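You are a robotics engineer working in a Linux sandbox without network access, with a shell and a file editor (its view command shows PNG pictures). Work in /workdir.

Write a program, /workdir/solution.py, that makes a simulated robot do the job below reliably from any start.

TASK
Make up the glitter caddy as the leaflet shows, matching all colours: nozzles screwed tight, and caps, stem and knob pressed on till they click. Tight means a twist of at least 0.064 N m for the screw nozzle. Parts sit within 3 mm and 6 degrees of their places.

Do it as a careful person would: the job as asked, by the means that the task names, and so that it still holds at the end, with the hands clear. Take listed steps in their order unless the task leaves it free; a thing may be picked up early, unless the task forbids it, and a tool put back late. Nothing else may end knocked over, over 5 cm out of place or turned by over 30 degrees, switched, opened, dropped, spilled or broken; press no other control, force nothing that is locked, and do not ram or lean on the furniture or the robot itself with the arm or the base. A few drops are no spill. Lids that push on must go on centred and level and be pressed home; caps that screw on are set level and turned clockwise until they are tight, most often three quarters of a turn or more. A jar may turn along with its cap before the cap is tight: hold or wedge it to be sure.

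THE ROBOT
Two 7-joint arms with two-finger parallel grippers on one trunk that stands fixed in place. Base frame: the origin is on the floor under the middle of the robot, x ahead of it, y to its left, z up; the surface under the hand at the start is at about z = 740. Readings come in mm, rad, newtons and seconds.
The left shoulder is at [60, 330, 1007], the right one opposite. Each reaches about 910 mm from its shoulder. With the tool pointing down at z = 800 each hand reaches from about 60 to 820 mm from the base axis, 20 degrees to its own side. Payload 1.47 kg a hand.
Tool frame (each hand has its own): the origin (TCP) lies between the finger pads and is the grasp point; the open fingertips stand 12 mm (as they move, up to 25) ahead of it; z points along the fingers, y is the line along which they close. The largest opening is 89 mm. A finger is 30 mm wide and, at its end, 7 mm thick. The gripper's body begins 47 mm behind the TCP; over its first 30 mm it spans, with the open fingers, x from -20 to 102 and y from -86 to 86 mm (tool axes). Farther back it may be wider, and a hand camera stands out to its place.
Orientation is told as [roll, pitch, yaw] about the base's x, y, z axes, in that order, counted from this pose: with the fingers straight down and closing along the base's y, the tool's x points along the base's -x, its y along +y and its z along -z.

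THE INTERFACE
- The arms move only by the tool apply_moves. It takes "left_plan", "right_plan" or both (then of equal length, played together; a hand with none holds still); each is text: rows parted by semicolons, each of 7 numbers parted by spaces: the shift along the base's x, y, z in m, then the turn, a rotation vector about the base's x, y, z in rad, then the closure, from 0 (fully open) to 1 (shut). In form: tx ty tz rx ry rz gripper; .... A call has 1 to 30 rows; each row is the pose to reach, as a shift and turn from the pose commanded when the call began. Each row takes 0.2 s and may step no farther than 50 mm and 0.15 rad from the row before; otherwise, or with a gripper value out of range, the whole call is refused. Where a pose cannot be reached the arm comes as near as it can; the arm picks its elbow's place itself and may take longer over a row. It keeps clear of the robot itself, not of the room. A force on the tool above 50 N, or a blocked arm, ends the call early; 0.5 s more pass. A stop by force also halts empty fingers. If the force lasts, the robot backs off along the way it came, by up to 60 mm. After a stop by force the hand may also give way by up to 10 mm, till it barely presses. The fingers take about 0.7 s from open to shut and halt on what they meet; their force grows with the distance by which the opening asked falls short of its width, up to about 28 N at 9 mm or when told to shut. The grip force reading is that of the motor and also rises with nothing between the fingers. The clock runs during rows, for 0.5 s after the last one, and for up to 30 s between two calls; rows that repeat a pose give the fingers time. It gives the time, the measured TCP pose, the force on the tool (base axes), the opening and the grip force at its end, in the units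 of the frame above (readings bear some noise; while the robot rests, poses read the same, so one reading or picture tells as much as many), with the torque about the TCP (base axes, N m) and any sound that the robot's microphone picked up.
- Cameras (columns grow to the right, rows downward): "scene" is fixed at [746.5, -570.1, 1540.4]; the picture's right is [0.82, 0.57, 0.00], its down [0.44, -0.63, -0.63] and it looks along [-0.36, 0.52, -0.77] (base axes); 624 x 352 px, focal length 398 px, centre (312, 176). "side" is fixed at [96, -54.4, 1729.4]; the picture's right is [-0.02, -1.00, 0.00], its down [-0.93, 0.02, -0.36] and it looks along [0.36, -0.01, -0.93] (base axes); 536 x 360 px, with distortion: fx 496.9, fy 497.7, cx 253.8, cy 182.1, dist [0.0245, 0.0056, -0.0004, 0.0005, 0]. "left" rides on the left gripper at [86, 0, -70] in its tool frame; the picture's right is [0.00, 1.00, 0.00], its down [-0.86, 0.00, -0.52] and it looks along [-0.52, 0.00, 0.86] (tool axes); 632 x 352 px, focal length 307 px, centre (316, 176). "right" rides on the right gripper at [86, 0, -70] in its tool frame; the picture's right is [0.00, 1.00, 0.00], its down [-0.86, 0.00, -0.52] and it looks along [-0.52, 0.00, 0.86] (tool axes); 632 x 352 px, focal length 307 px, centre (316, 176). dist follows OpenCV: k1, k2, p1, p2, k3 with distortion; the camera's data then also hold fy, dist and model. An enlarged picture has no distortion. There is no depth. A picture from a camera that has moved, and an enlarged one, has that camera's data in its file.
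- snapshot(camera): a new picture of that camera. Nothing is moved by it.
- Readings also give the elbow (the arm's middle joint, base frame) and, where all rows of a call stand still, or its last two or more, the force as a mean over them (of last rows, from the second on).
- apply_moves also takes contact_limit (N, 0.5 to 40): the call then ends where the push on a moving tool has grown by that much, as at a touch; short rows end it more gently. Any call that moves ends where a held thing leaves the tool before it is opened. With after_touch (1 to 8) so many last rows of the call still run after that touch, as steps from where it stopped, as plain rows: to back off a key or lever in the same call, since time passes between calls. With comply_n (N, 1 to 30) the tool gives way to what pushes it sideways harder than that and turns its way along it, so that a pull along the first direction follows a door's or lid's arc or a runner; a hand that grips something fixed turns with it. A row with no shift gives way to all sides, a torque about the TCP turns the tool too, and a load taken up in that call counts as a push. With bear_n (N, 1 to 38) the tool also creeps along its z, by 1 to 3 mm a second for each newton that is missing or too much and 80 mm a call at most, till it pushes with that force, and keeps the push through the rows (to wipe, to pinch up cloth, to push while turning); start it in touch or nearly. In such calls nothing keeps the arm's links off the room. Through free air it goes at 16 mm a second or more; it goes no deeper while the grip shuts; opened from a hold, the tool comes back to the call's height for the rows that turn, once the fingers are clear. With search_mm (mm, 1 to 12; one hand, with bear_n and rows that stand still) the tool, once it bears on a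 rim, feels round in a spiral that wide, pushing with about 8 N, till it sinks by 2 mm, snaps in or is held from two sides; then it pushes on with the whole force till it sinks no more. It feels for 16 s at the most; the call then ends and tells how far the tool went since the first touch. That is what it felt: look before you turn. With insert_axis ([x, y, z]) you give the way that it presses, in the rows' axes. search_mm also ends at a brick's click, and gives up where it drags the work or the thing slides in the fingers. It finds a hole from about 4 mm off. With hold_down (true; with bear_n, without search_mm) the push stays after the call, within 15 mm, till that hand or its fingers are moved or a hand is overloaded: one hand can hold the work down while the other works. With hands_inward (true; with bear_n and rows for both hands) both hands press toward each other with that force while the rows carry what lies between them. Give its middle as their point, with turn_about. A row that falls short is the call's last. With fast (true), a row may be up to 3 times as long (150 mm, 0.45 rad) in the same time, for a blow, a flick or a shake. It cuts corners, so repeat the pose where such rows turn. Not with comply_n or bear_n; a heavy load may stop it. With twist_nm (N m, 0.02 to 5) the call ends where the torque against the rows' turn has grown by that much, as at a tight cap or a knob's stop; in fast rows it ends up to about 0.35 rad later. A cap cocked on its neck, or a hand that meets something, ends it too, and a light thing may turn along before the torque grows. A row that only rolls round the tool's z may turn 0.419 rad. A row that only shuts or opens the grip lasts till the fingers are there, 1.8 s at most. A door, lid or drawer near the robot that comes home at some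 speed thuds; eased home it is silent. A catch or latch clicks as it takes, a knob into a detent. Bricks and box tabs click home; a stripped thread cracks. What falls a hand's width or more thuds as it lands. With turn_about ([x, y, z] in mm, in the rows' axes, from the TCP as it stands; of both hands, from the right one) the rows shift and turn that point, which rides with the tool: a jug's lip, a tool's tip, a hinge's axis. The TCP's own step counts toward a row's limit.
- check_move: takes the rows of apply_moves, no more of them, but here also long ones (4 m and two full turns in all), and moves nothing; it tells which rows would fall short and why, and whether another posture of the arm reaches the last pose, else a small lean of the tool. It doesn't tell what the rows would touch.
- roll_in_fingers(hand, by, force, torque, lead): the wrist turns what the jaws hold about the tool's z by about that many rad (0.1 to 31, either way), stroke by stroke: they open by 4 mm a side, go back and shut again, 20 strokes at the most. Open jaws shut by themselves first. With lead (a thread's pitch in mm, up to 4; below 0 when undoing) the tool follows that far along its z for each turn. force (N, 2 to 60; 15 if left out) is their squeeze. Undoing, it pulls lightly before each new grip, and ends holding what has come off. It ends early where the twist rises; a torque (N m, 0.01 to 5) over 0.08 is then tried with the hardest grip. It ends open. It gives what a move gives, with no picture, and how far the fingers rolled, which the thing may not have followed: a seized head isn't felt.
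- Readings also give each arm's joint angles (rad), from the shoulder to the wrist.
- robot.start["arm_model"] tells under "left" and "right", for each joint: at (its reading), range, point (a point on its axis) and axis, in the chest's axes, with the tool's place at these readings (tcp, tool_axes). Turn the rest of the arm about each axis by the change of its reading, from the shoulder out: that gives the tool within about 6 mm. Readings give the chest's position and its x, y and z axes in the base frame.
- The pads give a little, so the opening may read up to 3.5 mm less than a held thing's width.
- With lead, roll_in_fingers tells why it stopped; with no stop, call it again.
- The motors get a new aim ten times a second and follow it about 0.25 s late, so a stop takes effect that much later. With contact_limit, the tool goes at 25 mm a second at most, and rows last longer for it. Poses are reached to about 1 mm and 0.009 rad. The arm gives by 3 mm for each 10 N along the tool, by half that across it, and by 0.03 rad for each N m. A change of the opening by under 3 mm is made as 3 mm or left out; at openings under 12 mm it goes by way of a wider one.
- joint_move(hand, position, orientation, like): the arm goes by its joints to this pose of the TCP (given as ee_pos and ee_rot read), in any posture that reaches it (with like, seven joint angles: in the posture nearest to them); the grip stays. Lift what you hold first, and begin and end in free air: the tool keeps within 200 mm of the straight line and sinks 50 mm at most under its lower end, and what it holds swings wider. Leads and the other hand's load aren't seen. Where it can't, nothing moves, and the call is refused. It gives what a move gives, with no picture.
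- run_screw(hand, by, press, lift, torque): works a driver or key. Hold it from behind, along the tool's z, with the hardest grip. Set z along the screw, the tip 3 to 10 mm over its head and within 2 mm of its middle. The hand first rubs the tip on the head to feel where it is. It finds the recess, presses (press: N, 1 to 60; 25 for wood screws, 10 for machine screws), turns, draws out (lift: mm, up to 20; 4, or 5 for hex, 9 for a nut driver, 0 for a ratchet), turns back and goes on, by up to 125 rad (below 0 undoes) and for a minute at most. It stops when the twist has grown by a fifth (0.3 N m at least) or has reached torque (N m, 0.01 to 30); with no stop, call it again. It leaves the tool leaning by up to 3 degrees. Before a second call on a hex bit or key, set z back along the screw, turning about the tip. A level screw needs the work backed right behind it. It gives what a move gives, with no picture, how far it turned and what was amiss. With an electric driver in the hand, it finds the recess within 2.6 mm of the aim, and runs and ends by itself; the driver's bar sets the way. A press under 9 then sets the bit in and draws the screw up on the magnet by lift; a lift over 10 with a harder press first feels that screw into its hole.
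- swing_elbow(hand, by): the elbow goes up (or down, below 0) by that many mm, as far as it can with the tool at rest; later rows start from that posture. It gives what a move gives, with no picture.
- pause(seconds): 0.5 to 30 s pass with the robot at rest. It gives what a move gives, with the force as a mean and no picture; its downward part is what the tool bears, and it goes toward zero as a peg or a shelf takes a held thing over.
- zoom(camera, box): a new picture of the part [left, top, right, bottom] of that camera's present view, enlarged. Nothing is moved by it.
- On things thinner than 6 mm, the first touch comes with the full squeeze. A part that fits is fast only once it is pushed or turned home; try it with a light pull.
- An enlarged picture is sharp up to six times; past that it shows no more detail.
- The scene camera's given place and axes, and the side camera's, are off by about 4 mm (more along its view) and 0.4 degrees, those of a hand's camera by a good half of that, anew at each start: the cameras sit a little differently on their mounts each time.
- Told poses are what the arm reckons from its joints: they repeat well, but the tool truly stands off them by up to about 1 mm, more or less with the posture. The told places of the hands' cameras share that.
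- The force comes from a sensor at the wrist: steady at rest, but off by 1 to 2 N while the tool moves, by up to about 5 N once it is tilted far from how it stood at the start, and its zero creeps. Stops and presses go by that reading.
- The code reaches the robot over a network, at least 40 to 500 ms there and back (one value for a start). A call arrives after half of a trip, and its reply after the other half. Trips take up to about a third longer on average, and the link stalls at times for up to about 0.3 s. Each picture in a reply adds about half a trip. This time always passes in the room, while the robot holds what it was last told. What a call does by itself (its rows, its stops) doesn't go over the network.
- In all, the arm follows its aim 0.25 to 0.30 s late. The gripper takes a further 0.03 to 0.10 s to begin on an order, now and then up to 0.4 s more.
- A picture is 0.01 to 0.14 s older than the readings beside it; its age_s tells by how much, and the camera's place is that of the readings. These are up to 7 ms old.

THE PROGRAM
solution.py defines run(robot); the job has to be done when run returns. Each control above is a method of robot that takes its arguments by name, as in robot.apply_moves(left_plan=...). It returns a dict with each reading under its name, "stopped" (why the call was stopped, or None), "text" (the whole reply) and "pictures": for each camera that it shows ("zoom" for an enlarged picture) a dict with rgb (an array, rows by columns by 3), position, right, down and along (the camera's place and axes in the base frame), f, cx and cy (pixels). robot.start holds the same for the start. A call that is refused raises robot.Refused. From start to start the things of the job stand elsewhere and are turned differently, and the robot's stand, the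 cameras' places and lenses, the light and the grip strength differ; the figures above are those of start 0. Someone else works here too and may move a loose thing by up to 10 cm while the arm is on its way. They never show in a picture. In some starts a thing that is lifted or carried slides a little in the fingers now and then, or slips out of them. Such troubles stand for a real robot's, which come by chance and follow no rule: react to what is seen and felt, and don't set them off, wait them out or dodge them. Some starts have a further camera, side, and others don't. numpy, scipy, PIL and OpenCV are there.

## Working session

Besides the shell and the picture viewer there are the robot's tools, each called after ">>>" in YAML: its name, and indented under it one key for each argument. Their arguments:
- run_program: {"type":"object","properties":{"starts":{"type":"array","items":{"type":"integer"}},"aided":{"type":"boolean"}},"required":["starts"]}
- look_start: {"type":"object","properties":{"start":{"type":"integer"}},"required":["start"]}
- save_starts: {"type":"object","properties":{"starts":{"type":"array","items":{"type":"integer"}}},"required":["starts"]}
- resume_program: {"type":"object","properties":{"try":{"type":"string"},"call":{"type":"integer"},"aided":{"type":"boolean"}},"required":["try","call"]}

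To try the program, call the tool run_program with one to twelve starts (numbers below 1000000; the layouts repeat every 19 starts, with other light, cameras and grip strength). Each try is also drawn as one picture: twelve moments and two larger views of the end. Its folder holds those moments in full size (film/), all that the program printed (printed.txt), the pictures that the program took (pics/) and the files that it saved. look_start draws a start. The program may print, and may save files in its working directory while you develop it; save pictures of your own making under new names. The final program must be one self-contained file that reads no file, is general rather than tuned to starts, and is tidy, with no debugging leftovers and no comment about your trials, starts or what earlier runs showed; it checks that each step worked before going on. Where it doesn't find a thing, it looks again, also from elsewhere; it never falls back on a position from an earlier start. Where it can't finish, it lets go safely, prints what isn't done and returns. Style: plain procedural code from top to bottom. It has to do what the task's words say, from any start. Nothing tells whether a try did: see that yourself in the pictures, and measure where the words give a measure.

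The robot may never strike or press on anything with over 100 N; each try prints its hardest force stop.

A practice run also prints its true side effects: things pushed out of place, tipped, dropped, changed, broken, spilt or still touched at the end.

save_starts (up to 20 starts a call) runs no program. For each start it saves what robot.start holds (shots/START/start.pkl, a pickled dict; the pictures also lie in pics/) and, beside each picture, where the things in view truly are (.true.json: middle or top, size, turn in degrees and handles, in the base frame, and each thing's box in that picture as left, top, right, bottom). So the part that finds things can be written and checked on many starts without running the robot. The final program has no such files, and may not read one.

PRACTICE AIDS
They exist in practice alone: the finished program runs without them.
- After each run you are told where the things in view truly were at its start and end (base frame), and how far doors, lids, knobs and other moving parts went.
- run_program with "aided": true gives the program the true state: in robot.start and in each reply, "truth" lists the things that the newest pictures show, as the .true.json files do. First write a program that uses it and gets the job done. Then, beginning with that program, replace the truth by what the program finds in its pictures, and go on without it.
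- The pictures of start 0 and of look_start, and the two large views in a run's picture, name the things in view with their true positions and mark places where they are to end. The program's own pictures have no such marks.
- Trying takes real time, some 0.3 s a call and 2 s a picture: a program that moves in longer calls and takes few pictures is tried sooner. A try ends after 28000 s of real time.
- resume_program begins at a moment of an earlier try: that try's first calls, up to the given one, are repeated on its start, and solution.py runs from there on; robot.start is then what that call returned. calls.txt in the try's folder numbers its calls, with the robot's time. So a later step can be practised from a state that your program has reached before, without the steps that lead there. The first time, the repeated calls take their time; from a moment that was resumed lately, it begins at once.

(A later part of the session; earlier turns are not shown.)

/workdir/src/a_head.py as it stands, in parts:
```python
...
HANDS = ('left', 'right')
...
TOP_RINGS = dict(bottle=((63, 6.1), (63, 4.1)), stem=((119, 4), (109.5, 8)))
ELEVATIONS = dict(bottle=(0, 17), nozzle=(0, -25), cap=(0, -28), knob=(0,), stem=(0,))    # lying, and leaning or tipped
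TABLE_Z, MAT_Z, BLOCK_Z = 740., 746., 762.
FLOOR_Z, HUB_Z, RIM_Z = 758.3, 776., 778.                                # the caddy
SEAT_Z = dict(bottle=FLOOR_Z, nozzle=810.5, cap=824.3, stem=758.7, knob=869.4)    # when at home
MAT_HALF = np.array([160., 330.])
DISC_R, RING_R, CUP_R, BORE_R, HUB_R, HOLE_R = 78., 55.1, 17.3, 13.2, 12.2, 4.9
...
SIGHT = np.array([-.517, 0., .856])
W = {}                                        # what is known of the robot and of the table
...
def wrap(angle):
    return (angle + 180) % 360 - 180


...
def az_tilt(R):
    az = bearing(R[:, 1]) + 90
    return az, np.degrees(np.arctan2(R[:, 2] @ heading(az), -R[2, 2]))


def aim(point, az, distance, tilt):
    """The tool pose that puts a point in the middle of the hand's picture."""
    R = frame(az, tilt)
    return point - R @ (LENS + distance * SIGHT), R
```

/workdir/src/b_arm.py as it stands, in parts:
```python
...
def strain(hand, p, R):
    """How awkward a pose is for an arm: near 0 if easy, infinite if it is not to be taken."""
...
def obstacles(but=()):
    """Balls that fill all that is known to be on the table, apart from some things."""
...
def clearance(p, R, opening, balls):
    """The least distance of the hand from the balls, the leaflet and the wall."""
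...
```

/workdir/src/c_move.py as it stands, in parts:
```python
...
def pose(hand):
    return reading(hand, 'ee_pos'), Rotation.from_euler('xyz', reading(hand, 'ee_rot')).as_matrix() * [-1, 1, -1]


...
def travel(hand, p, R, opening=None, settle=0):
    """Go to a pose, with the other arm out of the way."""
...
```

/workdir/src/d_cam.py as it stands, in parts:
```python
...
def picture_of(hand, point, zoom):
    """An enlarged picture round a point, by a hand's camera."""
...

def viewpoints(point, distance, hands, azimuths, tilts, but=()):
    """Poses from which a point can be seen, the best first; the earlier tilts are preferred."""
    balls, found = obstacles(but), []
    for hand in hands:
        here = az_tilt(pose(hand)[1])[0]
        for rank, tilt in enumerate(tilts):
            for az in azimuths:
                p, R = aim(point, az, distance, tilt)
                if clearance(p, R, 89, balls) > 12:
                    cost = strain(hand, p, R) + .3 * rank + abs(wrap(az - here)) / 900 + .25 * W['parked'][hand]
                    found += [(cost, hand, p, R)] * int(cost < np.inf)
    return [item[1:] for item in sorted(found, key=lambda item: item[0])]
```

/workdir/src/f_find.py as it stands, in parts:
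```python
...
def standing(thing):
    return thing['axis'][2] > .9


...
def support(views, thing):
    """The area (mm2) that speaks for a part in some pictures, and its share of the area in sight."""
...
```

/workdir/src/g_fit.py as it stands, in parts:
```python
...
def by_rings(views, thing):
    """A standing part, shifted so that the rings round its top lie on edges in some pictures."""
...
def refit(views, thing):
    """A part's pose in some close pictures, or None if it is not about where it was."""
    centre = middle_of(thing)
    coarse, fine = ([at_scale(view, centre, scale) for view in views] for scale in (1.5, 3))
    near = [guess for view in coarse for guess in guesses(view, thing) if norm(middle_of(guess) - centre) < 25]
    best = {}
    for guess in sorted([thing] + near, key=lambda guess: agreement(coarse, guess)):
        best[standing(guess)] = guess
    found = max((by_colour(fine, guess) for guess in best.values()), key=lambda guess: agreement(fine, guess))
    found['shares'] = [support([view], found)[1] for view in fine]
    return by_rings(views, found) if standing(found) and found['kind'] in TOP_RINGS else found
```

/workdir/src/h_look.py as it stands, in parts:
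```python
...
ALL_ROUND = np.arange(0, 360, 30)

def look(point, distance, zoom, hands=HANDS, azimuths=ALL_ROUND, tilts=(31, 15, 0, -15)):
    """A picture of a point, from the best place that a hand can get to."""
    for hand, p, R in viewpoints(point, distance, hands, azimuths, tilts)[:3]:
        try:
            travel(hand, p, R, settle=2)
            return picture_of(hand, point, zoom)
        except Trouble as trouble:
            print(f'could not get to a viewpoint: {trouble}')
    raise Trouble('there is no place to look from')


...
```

```bash
cd /workdir; for n in 013 014 015 016 017; do echo "## $n"; cut -c1-230 runs/${n}_start0/printed.txt | head -34; done
```

```text
## 013
[[-0.326 -0.945  0.008]
 [-0.945  0.326 -0.005]
 [ 0.002 -0.009 -1.   ]]
[-0.945  0.326 -0.009] [-0.864  0.504  0.   ]
bear [540.5 -45.5 839.8] F [ -2.892   5.955 -12.054] T [-0.218 -0.02   0.   ] w 19.1 None [] 
       [([492.0, -17.0, 762.0], -90.0, 0), ([540.0, -45.0, 790.0], 86.0, 1), ([540.0, -45.0, 826.0], 125.0, 1)]
tilt [539.5 -45.4 839.7] F [ -1.996   2.365 -10.014] T [-0.18   0.031  0.009] w 19.5 None [] 
       [([492.0, -17.0, 762.0], -90.0, 0), ([540.0, -45.0, 790.0], 86.0, 0), ([540.0, -45.0, 826.0], 125.0, 1)]
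more0 [539.6 -45.3 839.6] F [-1.124  2.842 -9.837] T [-0.18   0.037 -0.032] w 19.5 None [] 
       [([492.0, -17.0, 762.0], -90.0, 0), ([540.0, -45.0, 790.0], 83.0, 0), ([540.0, -45.0, 826.0], 119.0, 0)]
more1 [539.4 -45.4 839.5] F [ -1.521   3.107 -11.154] T [-0.221  0.057 -0.022] w 19.5 None [] 
       [([492.0, -17.0, 762.0], -90.0, 0), ([540.0, -45.0, 789.0], 78.0, 0), ([540.0, -45.0, 826.0], 114.0, 0)]
more2 [539.4 -45.3 839.4] F [-0.754  3.104 -9.942] T [-0.158  0.002 -0.028] w 19.5 None [] 
       [([492.0, -17.0, 762.0], -90.0, 0), ([540.0, -45.0, 789.0], 73.0, 0), ([540.0, -45.0, 826.0], 108.0, 0)]
tilt [537.  -44.6 839.6] F [-1.023  0.518 -8.652] T [-0.095 -0.03   0.004] w 19.5 None [] 
       [([492.0, -17.0, 762.0], -90.0, 0), ([539.0, -45.0, 790.0], 73.0, 1), ([538.0, -45.0, 826.0], 108.0, 2)]
more0 [537.2 -44.7 839.5] F [-0.887  0.589 -8.348] T [-0.091 -0.012  0.004] w 19.5 None [] 
       [([492.0, -17.0, 762.0], -90.0, 0), ([539.0, -45.0, 790.0], 67.0, 1), ([539.0, -45.0, 826.0], 102.0, 1)]
more1 [537.1 -45.  839.4] F [ -1.145   1.291 -10.587] T [-0.162  0.013 -0.004] w 19.5 None [] 
       [([492.0, -17.0, 762.0], -90.0, 0), ([539.0, -46.0, 790.0], 62.0, 1), ([539.0, -46.0, 826.0], 97.0, 1)]
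more2 [538.  -44.7 839.1] F [-0.237  0.572 -9.863] T [-0.133  0.024 -0.016] w 19.5 None [] 
       [([492.0, -17.0, 762.0], -90.0, 0), ([540.0, -46.0, 790.0], 56.0, 0), ([539.0, -45.0, 826.0], 91.0, 0)]
tilt [535.9 -44.3 839.3] F [-1.091  0.744 -9.661] T [-0.14   0.02   0.007] w 19.5 None [] 
       [([492.0, -17.0, 762.0], -90.0, 0), ([539.0, -45.0, 790.0], 56.0, 2), ([538.0, -45.0, 826.0], 91.0, 2)]
more0 [536.3 -44.5 839.2] F [-0.541  0.324 -9.647] T [-0.086  0.006 -0.004] w 19.5 None [] 
       [([492.0, -17.0, 762.0], -90.0, 0), ([539.0, -46.0, 790.0], 50.0, 1), ([538.0, -45.0, 826.0], 85.0, 1)]
more1 [536.1 -44.5 839.2] F [-1.657 -0.811 -8.86 ] T [-0.055 -0.07   0.01 ] w 19.5 None [] 
       [([492.0, -17.0, 762.0], -90.0, 0), ([539.0, -46.0, 790.0], 44.0, 1), ([538.0, -45.0, 826.0], 79.0, 1)]
more2 [536.3 -44.5 839. ] F [-0.492  0.081 -9.824] T [-0.093  0.02  -0.003] w 19.5 None [] 
       [([492.0, -17.0, 762.0], -90.0, 0), ([539.0, -46.0, 790.0], 38.0, 1), ([538.0, -45.0, 826.0], 73.0, 1)]
tilt [534.8 -43.7 839.1] F [-1.691  0.012 -9.507] T [-0.03   0.     0.013] w 19.5 None [] 
       [([492.0, -17.0, 762.0], -90.0, 0), ([538.0, -45.0, 790.0], 38.0, 2), ([537.0, -45.0, 826.0], 73.0, 2)]
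more0 [534.6 -43.9 839.1] F [-1.658 -0.325 -8.665] T [-0.023 -0.037 -0.004] w 19.5 None [] 
       [([492.0, -17.0, 762.0], -90.0, 0), ([538.0, -45.0, 790.0], 33.0, 2), ([537.0, -45.0, 826.0], 68.0, 2)]
## 014
bear [540.5 -45.5 839.8] F [-4.5, 4.4, 12.1] T [-0.218 -0.02  -0.01 ] w 19.1  [([492.0, -17.0, 762.0], -90.0, 0), ([540.0, -45.0, 790.0], 86.0, 1), ([540.0, -45.0, 826.0], 125.0, 1)]
tilt [541.2 -46.2 840. ] F [-4.1, 4.4, 10.9] T [-0.184 -0.043  0.001] w 19.1  [([492.0, -17.0, 762.0], -90.0, 0), ([540.0, -45.0, 790.0], 86.0, 1), ([541.0, -46.0, 826.0], 125.0, 1)]
tilt [542.4 -47.1 840.3] F [-5.6, 5.4, 12.3] T [-0.263 -0.089  0.001] w 19.1  [([492.0, -17.0, 762.0], -90.0, 0), ([541.0, -45.0, 790.0], 86.0, 3), ([542.0, -47.0, 827.0], 125.0, 3)]
tw0.07 [541.9 -47.5 840.3] F [-0.8, 0.6, 1.2] T [0.043 0.059 0.011] w 19.1 stopped in row 3 (left hand):  [([492.0, -17.0, 762.0], -90.0, 0), ([540.0, -46.0, 790.0], 87.0, 3), ([541.0, -47.0, 827.0], 124.0, 3)]
    [542.1 -47.8 839.8] F [-5.2, 5.0, 13.6] T [-0.22  -0.047  0.002] w 19.1  [([492.0, -17.0, 762.0], -90.0, 0), ([541.0, -46.0, 790.0], 87.0, 3), ([542.0, -48.0, 827.0], 124.0, 3)]
tw0.08 [541.9 -47.6 839.8] F [-0.1, 0.4, 0.3] T [0.032 0.073 0.001] w 19.5 stopped in row 3 (left hand):  [([492.0, -17.0, 762.0], -90.0, 0), ([541.0, -46.0, 790.0], 85.0, 3), ([542.0, -47.0, 827.0], 121.0, 3)]
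    [542.1 -47.8 839.8] F [-4.3, 4.4, 11.6] T [-0.215  0.007 -0.008] w 19.5  [([492.0, -17.0, 762.0], -90.0, 0), ([541.0, -46.0, 790.0], 85.0, 3), ([542.0, -48.0, 827.0], 121.0, 3)]
tw0.09 [541.9 -47.6 839.8] F [-0.8, 0.6, 1.2] T [0.018 0.014 0.   ] w 19.5 stopped in row 3 (left hand):  [([492.0, -17.0, 762.0], -90.0, 0), ([541.0, -46.0, 790.0], 86.0, 3), ([542.0, -47.0, 827.0], 118.0, 3)]
    [542.1 -47.9 839.7] F [-4.9, 4.9, 13.2] T [-0.281 -0.03  -0.008] w 19.5  [([492.0, -17.0, 762.0], -90.0, 0), ([541.0, -46.0, 790.0], 86.0, 3), ([542.0, -48.0, 827.0], 118.0, 3)]
tw0.1 [541.9 -48.  839.8] F [-0.6, 0.4, 1.5] T [-0.012  0.04   0.011] w 19.5 stopped in row 3 (left hand):  [([492.0, -17.0, 762.0], -90.0, 0), ([541.0, -46.0, 790.0], 85.0, 4), ([542.0, -48.0, 827.0], 116.0, 4)]
    [542.2 -48.3 839.8] F [-4.0, 4.2, 11.8] T [-0.268  0.007  0.003] w 19.5  [([492.0, -17.0, 762.0], -90.0, 0), ([541.0, -46.0, 790.0], 85.0, 4), ([542.0, -48.0, 827.0], 116.0, 4)]
tw0.11 [541.9 -48.3 840.1] F [-0.4, 0.4, 1.2] T [-0.016  0.032  0.001] w 19.5 stopped in row 3 (left hand):  [([492.0, -17.0, 762.0], -90.0, 0), ([541.0, -46.0, 790.0], 86.0, 4), ([542.0, -48.0, 827.0], 115.0, 4)]
    [542.1 -48.6 840.1] F [-4.0, 4.2, 11.6] T [-0.242 -0.001 -0.007] w 19.5  [([492.0, -17.0, 762.0], -90.0, 0), ([541.0, -46.0, 790.0], 86.0, 4), ([542.0, -48.0, 827.0], 115.0, 4)]
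tw0.12 [542.1 -48.9 839.9] F [-5.0, 3.9, 11.7] T [-0.245  0.092 -0.116] w 19.5  [([492.0, -17.0, 762.0], -90.0, 0), ([541.0, -46.0, 790.0], 72.0, 4), ([542.0, -49.0, 827.0], 97.0, 4)]
    [542.2 -49.2 839.9] F [-4.5, 3.7, 11.5] T [-0.25   0.098 -0.026] w 19.5  [([492.0, -18.0, 762.0], -90.0, 0), ([541.0, -47.0, 790.0], 72.0, 4), ([542.0, -49.0, 827.0], 97.0, 4)]
tw0.14 [542.3 -48.7 839.8] F [-3.2, 3.5, 9.9] T [-0.181  0.063 -0.038] w 19.5  [([493.0, -18.0, 762.0], -90.0, 0), ([541.0, -46.0, 790.0], 55.0, 4), ([542.0, -49.0, 827.0], 79.0, 4)]
    [542.3 -49.  839.8] F [-3.2, 3.7, 10.2] T [-0.204  0.042 -0.039] w 19.5  [([493.0, -18.0, 762.0], -90.0, 0), ([541.0, -47.0, 790.0], 55.0, 4), ([542.0, -49.0, 827.0], 79.0, 4)]
tw0.16 [542.4 -48.4 839.7] F [-2.5, 3.9, 10.4] T [-0.134  0.037 -0.05 ] w 19.5  [([493.0, -18.0, 762.0], -90.0, 0), ([541.0, -47.0, 790.0], 37.0, 4), ([542.0, -49.0, 827.0], 61.0, 4)]
    [542.4 -48.6 839.7] F [-2.3, 3.8, 10.6] T [-0.135  0.047 -0.04 ] w 19.5  [([493.0, -18.0, 762.0], -90.0, 0), ([541.0, -47.0, 790.0], 37.0, 4), ([542.0, -49.0, 827.0], 61.0, 4)]
## 015
down 47.0 [536.1, -26.3, 836.7] F [-1.3, 0.4, 0.0] T [-0.02, -0.1, 0.1] w 19.1 27.6 q7 1.279 ["stopped in row 10 (left hand): the force on the tool changed by as much as was asked; the commanded pose now lies on the row's line, as
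[([539.0, -45.0, 790.0], 132.0, 0), ([539.0, -45.0, 836.0], 99.0, 0)]
open 48.6 [536.8, -27.1, 836.8] F [-0.9, -0.1, -0.3] T [-0.02, -0.11, 0.08] w 30.0 0.1 q7 1.283 []
[([539.0, -45.0, 790.0], 132.0, 0), ([539.0, -45.0, 836.0], 99.0, 0)]
[([539.0, -45.0, 790.0], 132.0, 0), ([539.0, -45.0, 836.0], 99.0, 0)]
grip 55.7 [538.8, -44.9, 848.1] F [-0.1, 0.1, 0.4] T [-0.03, 0.0, 0.0] w 19.1 28.1 q7 2.704 []
bear 57.1 [539.8, -45.1, 847.8] F [-3.8, 3.7, 11.3] T [0.06, 0.14, 0.0] w 19.1 27.6 q7 2.702 []
turn 61.6 [539.8, -45.5, 846.2] F [-2.9, 3.3, 10.6] T [0.1, 0.21, 0.01] w 19.1 27.8 q7 -1.367 []
[([539.0, -45.0, 790.0], 127.0, 1), ([539.0, -46.0, 835.0], -154.0, 1)]
## 016
down 47.1 [535.4, -21.8, 836.7] F [-1.1, -0.2, 0.2] T [-0.02, -0.13, 0.11] w 19.1 28.0 q7 1.267 ["stopped in row 11 (left hand): the force on the tool changed by as much as was asked; the commanded pose now lies on the row's line,
[]
open 48.7 [535.5, -21.8, 836.7] F [-1.0, -0.2, -0.3] T [-0.01, -0.12, 0.1] w 30.0 0.1 q7 1.267 []
[]
[]
grip 55.7 [538.9, -44.4, 847.5] F [0.0, 0.4, 0.1] T [-0.06, -0.01, 0.0] w 19.9 27.9 q7 2.705 []
bear 57.1 [541.2, -44.2, 846.8] F [-0.9, 3.0, 9.2] T [0.09, 0.04, -0.01] w 19.9 28.0 q7 2.707 []
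turn 58.9 [541.6, -44.5, 846.9] F [-0.1, 0.1, 0.3] T [-0.03, -0.01, -0.01] w 19.9 28.2 q7 2.019 ['stopped in row 3 (left hand): the torque grew by the amount asked; the commanded pose is now the measured one']
[]
## 017
[381.3, -262.0, 1091.8]
Traceback (most recent call last):
  File "solution.py", line 124, in run
    view([540,-46,815],30,-35,190,3,'nozzle')
    ~~~~^^^^^^^^^^^^^^^^^^^^^^^^^^^^^^^^^^^^^
  File "solution.py", line 121, in view
    jgo(h,[p[0],p[1],max(p[2],950)],R); go(h,p,R,hold=2,g=0); zoom(h,P,k,name); print(name,p,S['now'][h+'_joint angles'])
    ~~~^^^^^^^^^^^^^^^^^^^^^^^^^^^^^^^
  File "solution.py", line 102, in jgo
    jmove(h,p,R); S['cmd']=(np.asarray(p,float),R)
    ~~~~~^^^^^^^
  File "solution.py", line 92, in jmove
    r=note(S['robot'].joint_move(hand=h,position=[float(v) for v in p],orientation=[float(v) for v in euler(R)],like=[float(v) for v in q]))
           ~~~~~~~~~~~~~~~~~~~~~^^^^^^^^^^^^^^^^^^^^^^^^^^^^^^^^^^^^^^^^^^^^^^^^^^^^^^^^^^^^^^^^^^^^^^^^^^^^^^^^^^^^^^^^^^^^^^^^^^^^^^^^^^^
Refused: it found no way there; nothing moved
```

```bash
cd /workdir; python - <<'E'
import re
def sub(f,a,b):
    s=open(f).read(); assert s.count(a)==1,(f,a,s.count(a)); open(f,'w').write(s.replace(a,b))
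sub('src/a_head.py',"TABLE_Z, MAT_Z, BLOCK_Z","""WIDTH = dict(bottle=25.4, nozzle=19.1, cap=14., knob=29.6, stem=16.)     # as the fingers read it
HOLD_LYING = dict(bottle=43, nozzle=8, cap=6, knob=9, stem=92)           # where the fingertips go, from the base
HOLD_STANDING = dict(bottle=27, nozzle=0, cap=0, knob=0, stem=78)
SPARE = 13.                                                              # how much wider the fingers open
TABLE_Z, MAT_Z, BLOCK_Z""")
sub('src/a_head.py',"MAT_HALF = ","""PROUD = dict(bottle=0, nozzle=10.1, cap=1.2, stem=1.3, knob=1.2)         # so much higher while only set on
ENTRY = dict(bottle=20, nozzle=2, cap=16, stem=16, knob=9)               # and so much more if it misses
MAT_HALF = """)
sub('src/d_cam.py','''def viewpoints(point, distance, hands, azimuths, tilts, but=()):
    """Poses from which a point can be seen, the best first; the earlier tilts are preferred."""
    balls, found = obstacles(but), []
    for hand in hands:
        here = az_tilt(pose(hand)[1])[0]
        for rank, tilt in enumerate(tilts):
            for az in azimuths:
                p, R = aim(point, az, distance, tilt)
                if clearance(p, R, 89, balls) > 12:
                    cost = strain(hand, p, R) + .3 * rank + abs(wrap(az - here)) / 900 + .25 * W['parked'][hand]
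                    found += [(cost, hand, p, R)] * int(cost < np.inf)
    return [item[1:] for item in sorted(found, key=lambda item: item[0])]
''','''def viewpoints(point, distance, azimuths, tilts, dislike):
    """Poses from which a point can be seen, each with its cost; the earlier tilts are preferred."""
    balls, found = obstacles(), []
    for rank, tilt in enumerate(tilts):
        for az in azimuths:
            p, R = aim(point, az, distance, tilt)
            if clearance(p, R, 89, balls) > 12:
                found.append((.3 * rank + (dislike(R @ SIGHT) if dislike else 0), p, R))
    return found
''')
open('src/b_arm.py','a').write('''def cheapest(options, hands=HANDS):
    """Of some (cost, p, R, ...), the one that suits an arm best, as (cost, hand, p, R, ...); or None."""
    best = (np.inf,)
    for cost, p, R, *rest in sorted(options, key=lambda option: option[0]):
        for hand in hands:
            total = cost + abs(wrap(az_tilt(R)[0] - az_tilt(pose(hand)[1])[0])) / 900 + .25 * W['parked'][hand]
            if total < best[0]:
                total += strain(hand, p, R)
            if total < best[0]:
                best = (total, hand, p, R, *rest)
    return best if best[0] < np.inf else None


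''')
s=open('src/b_arm.py').read(); s=s.replace('\n\n\n\ndef cheapest','\n\n\ndef cheapest'); open('src/b_arm.py','w').write(s)
sub('src/h_look.py','''def look(point, distance, zoom, hands=HANDS, azimuths=ALL_ROUND, tilts=(31, 15, 0, -15)):
    """A picture of a point, from the best place that a hand can get to."""
    for hand, p, R in viewpoints(point, distance, hands, azimuths, tilts)[:3]:
        try:
            travel(hand, p, R, settle=2)
            return picture_of(hand, point, zoom)
        except Trouble as trouble:
            print(f'could not get to a viewpoint: {trouble}')
''','''def look(point, distance, zoom, hands=HANDS, azimuths=ALL_ROUND, tilts=(31, 15, 0, -15), dislike=None):
    """A picture of a point, from the best place that a hand can get to."""
    options = viewpoints(point, distance, azimuths, tilts, dislike)
    for _ in range(3):
        best = cheapest(options, hands)
        if not best:
            break
        _, hand, p, R = best
        try:
            travel(hand, p, R, settle=2)
            return picture_of(hand, point, zoom)
        except Trouble as trouble:
            print(f'could not get to a viewpoint: {trouble}')
            options = [option for option in options if option[1] is not p]
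''')
sub('src/g_fit.py','''    found['shares'] = [support([view], found)[1] for view in fine]
    return by_rings(views, found) if standing(found) and found['kind'] in TOP_RINGS else found''','''    if support(fine[-1:], found)[1] < .1 or support(fine, found)[1] < .18:
        return None
    return by_rings(views, found) if standing(found) and found['kind'] in TOP_RINGS else found''')
E
tail -c 300 src/h_look.py | cat -A | tail -4; for f in src/*.py; do echo "$f $(tail -c 3 $f | xxd -p)"; done
```

```text
    here = pose('right')[0]$
    by_joints('right', here, frame(0), posture('right', here, frame(0)))$
    for hand in HANDS[::-1]:$
        calibrate(hand)$
src/a_head.py 
src/b_arm.py 
src/c_move.py 
src/d_cam.py 
src/e_caddy.py 
src/f_find.py 
src/g_fit.py 
src/h_look.py bash: xxd: command not found
bash: xxd: command not found
bash: xxd: command not found
bash: xxd: command not found
bash: xxd: command not found
bash: xxd: command not found
bash: xxd: command not found
bash: xxd: command not found
```

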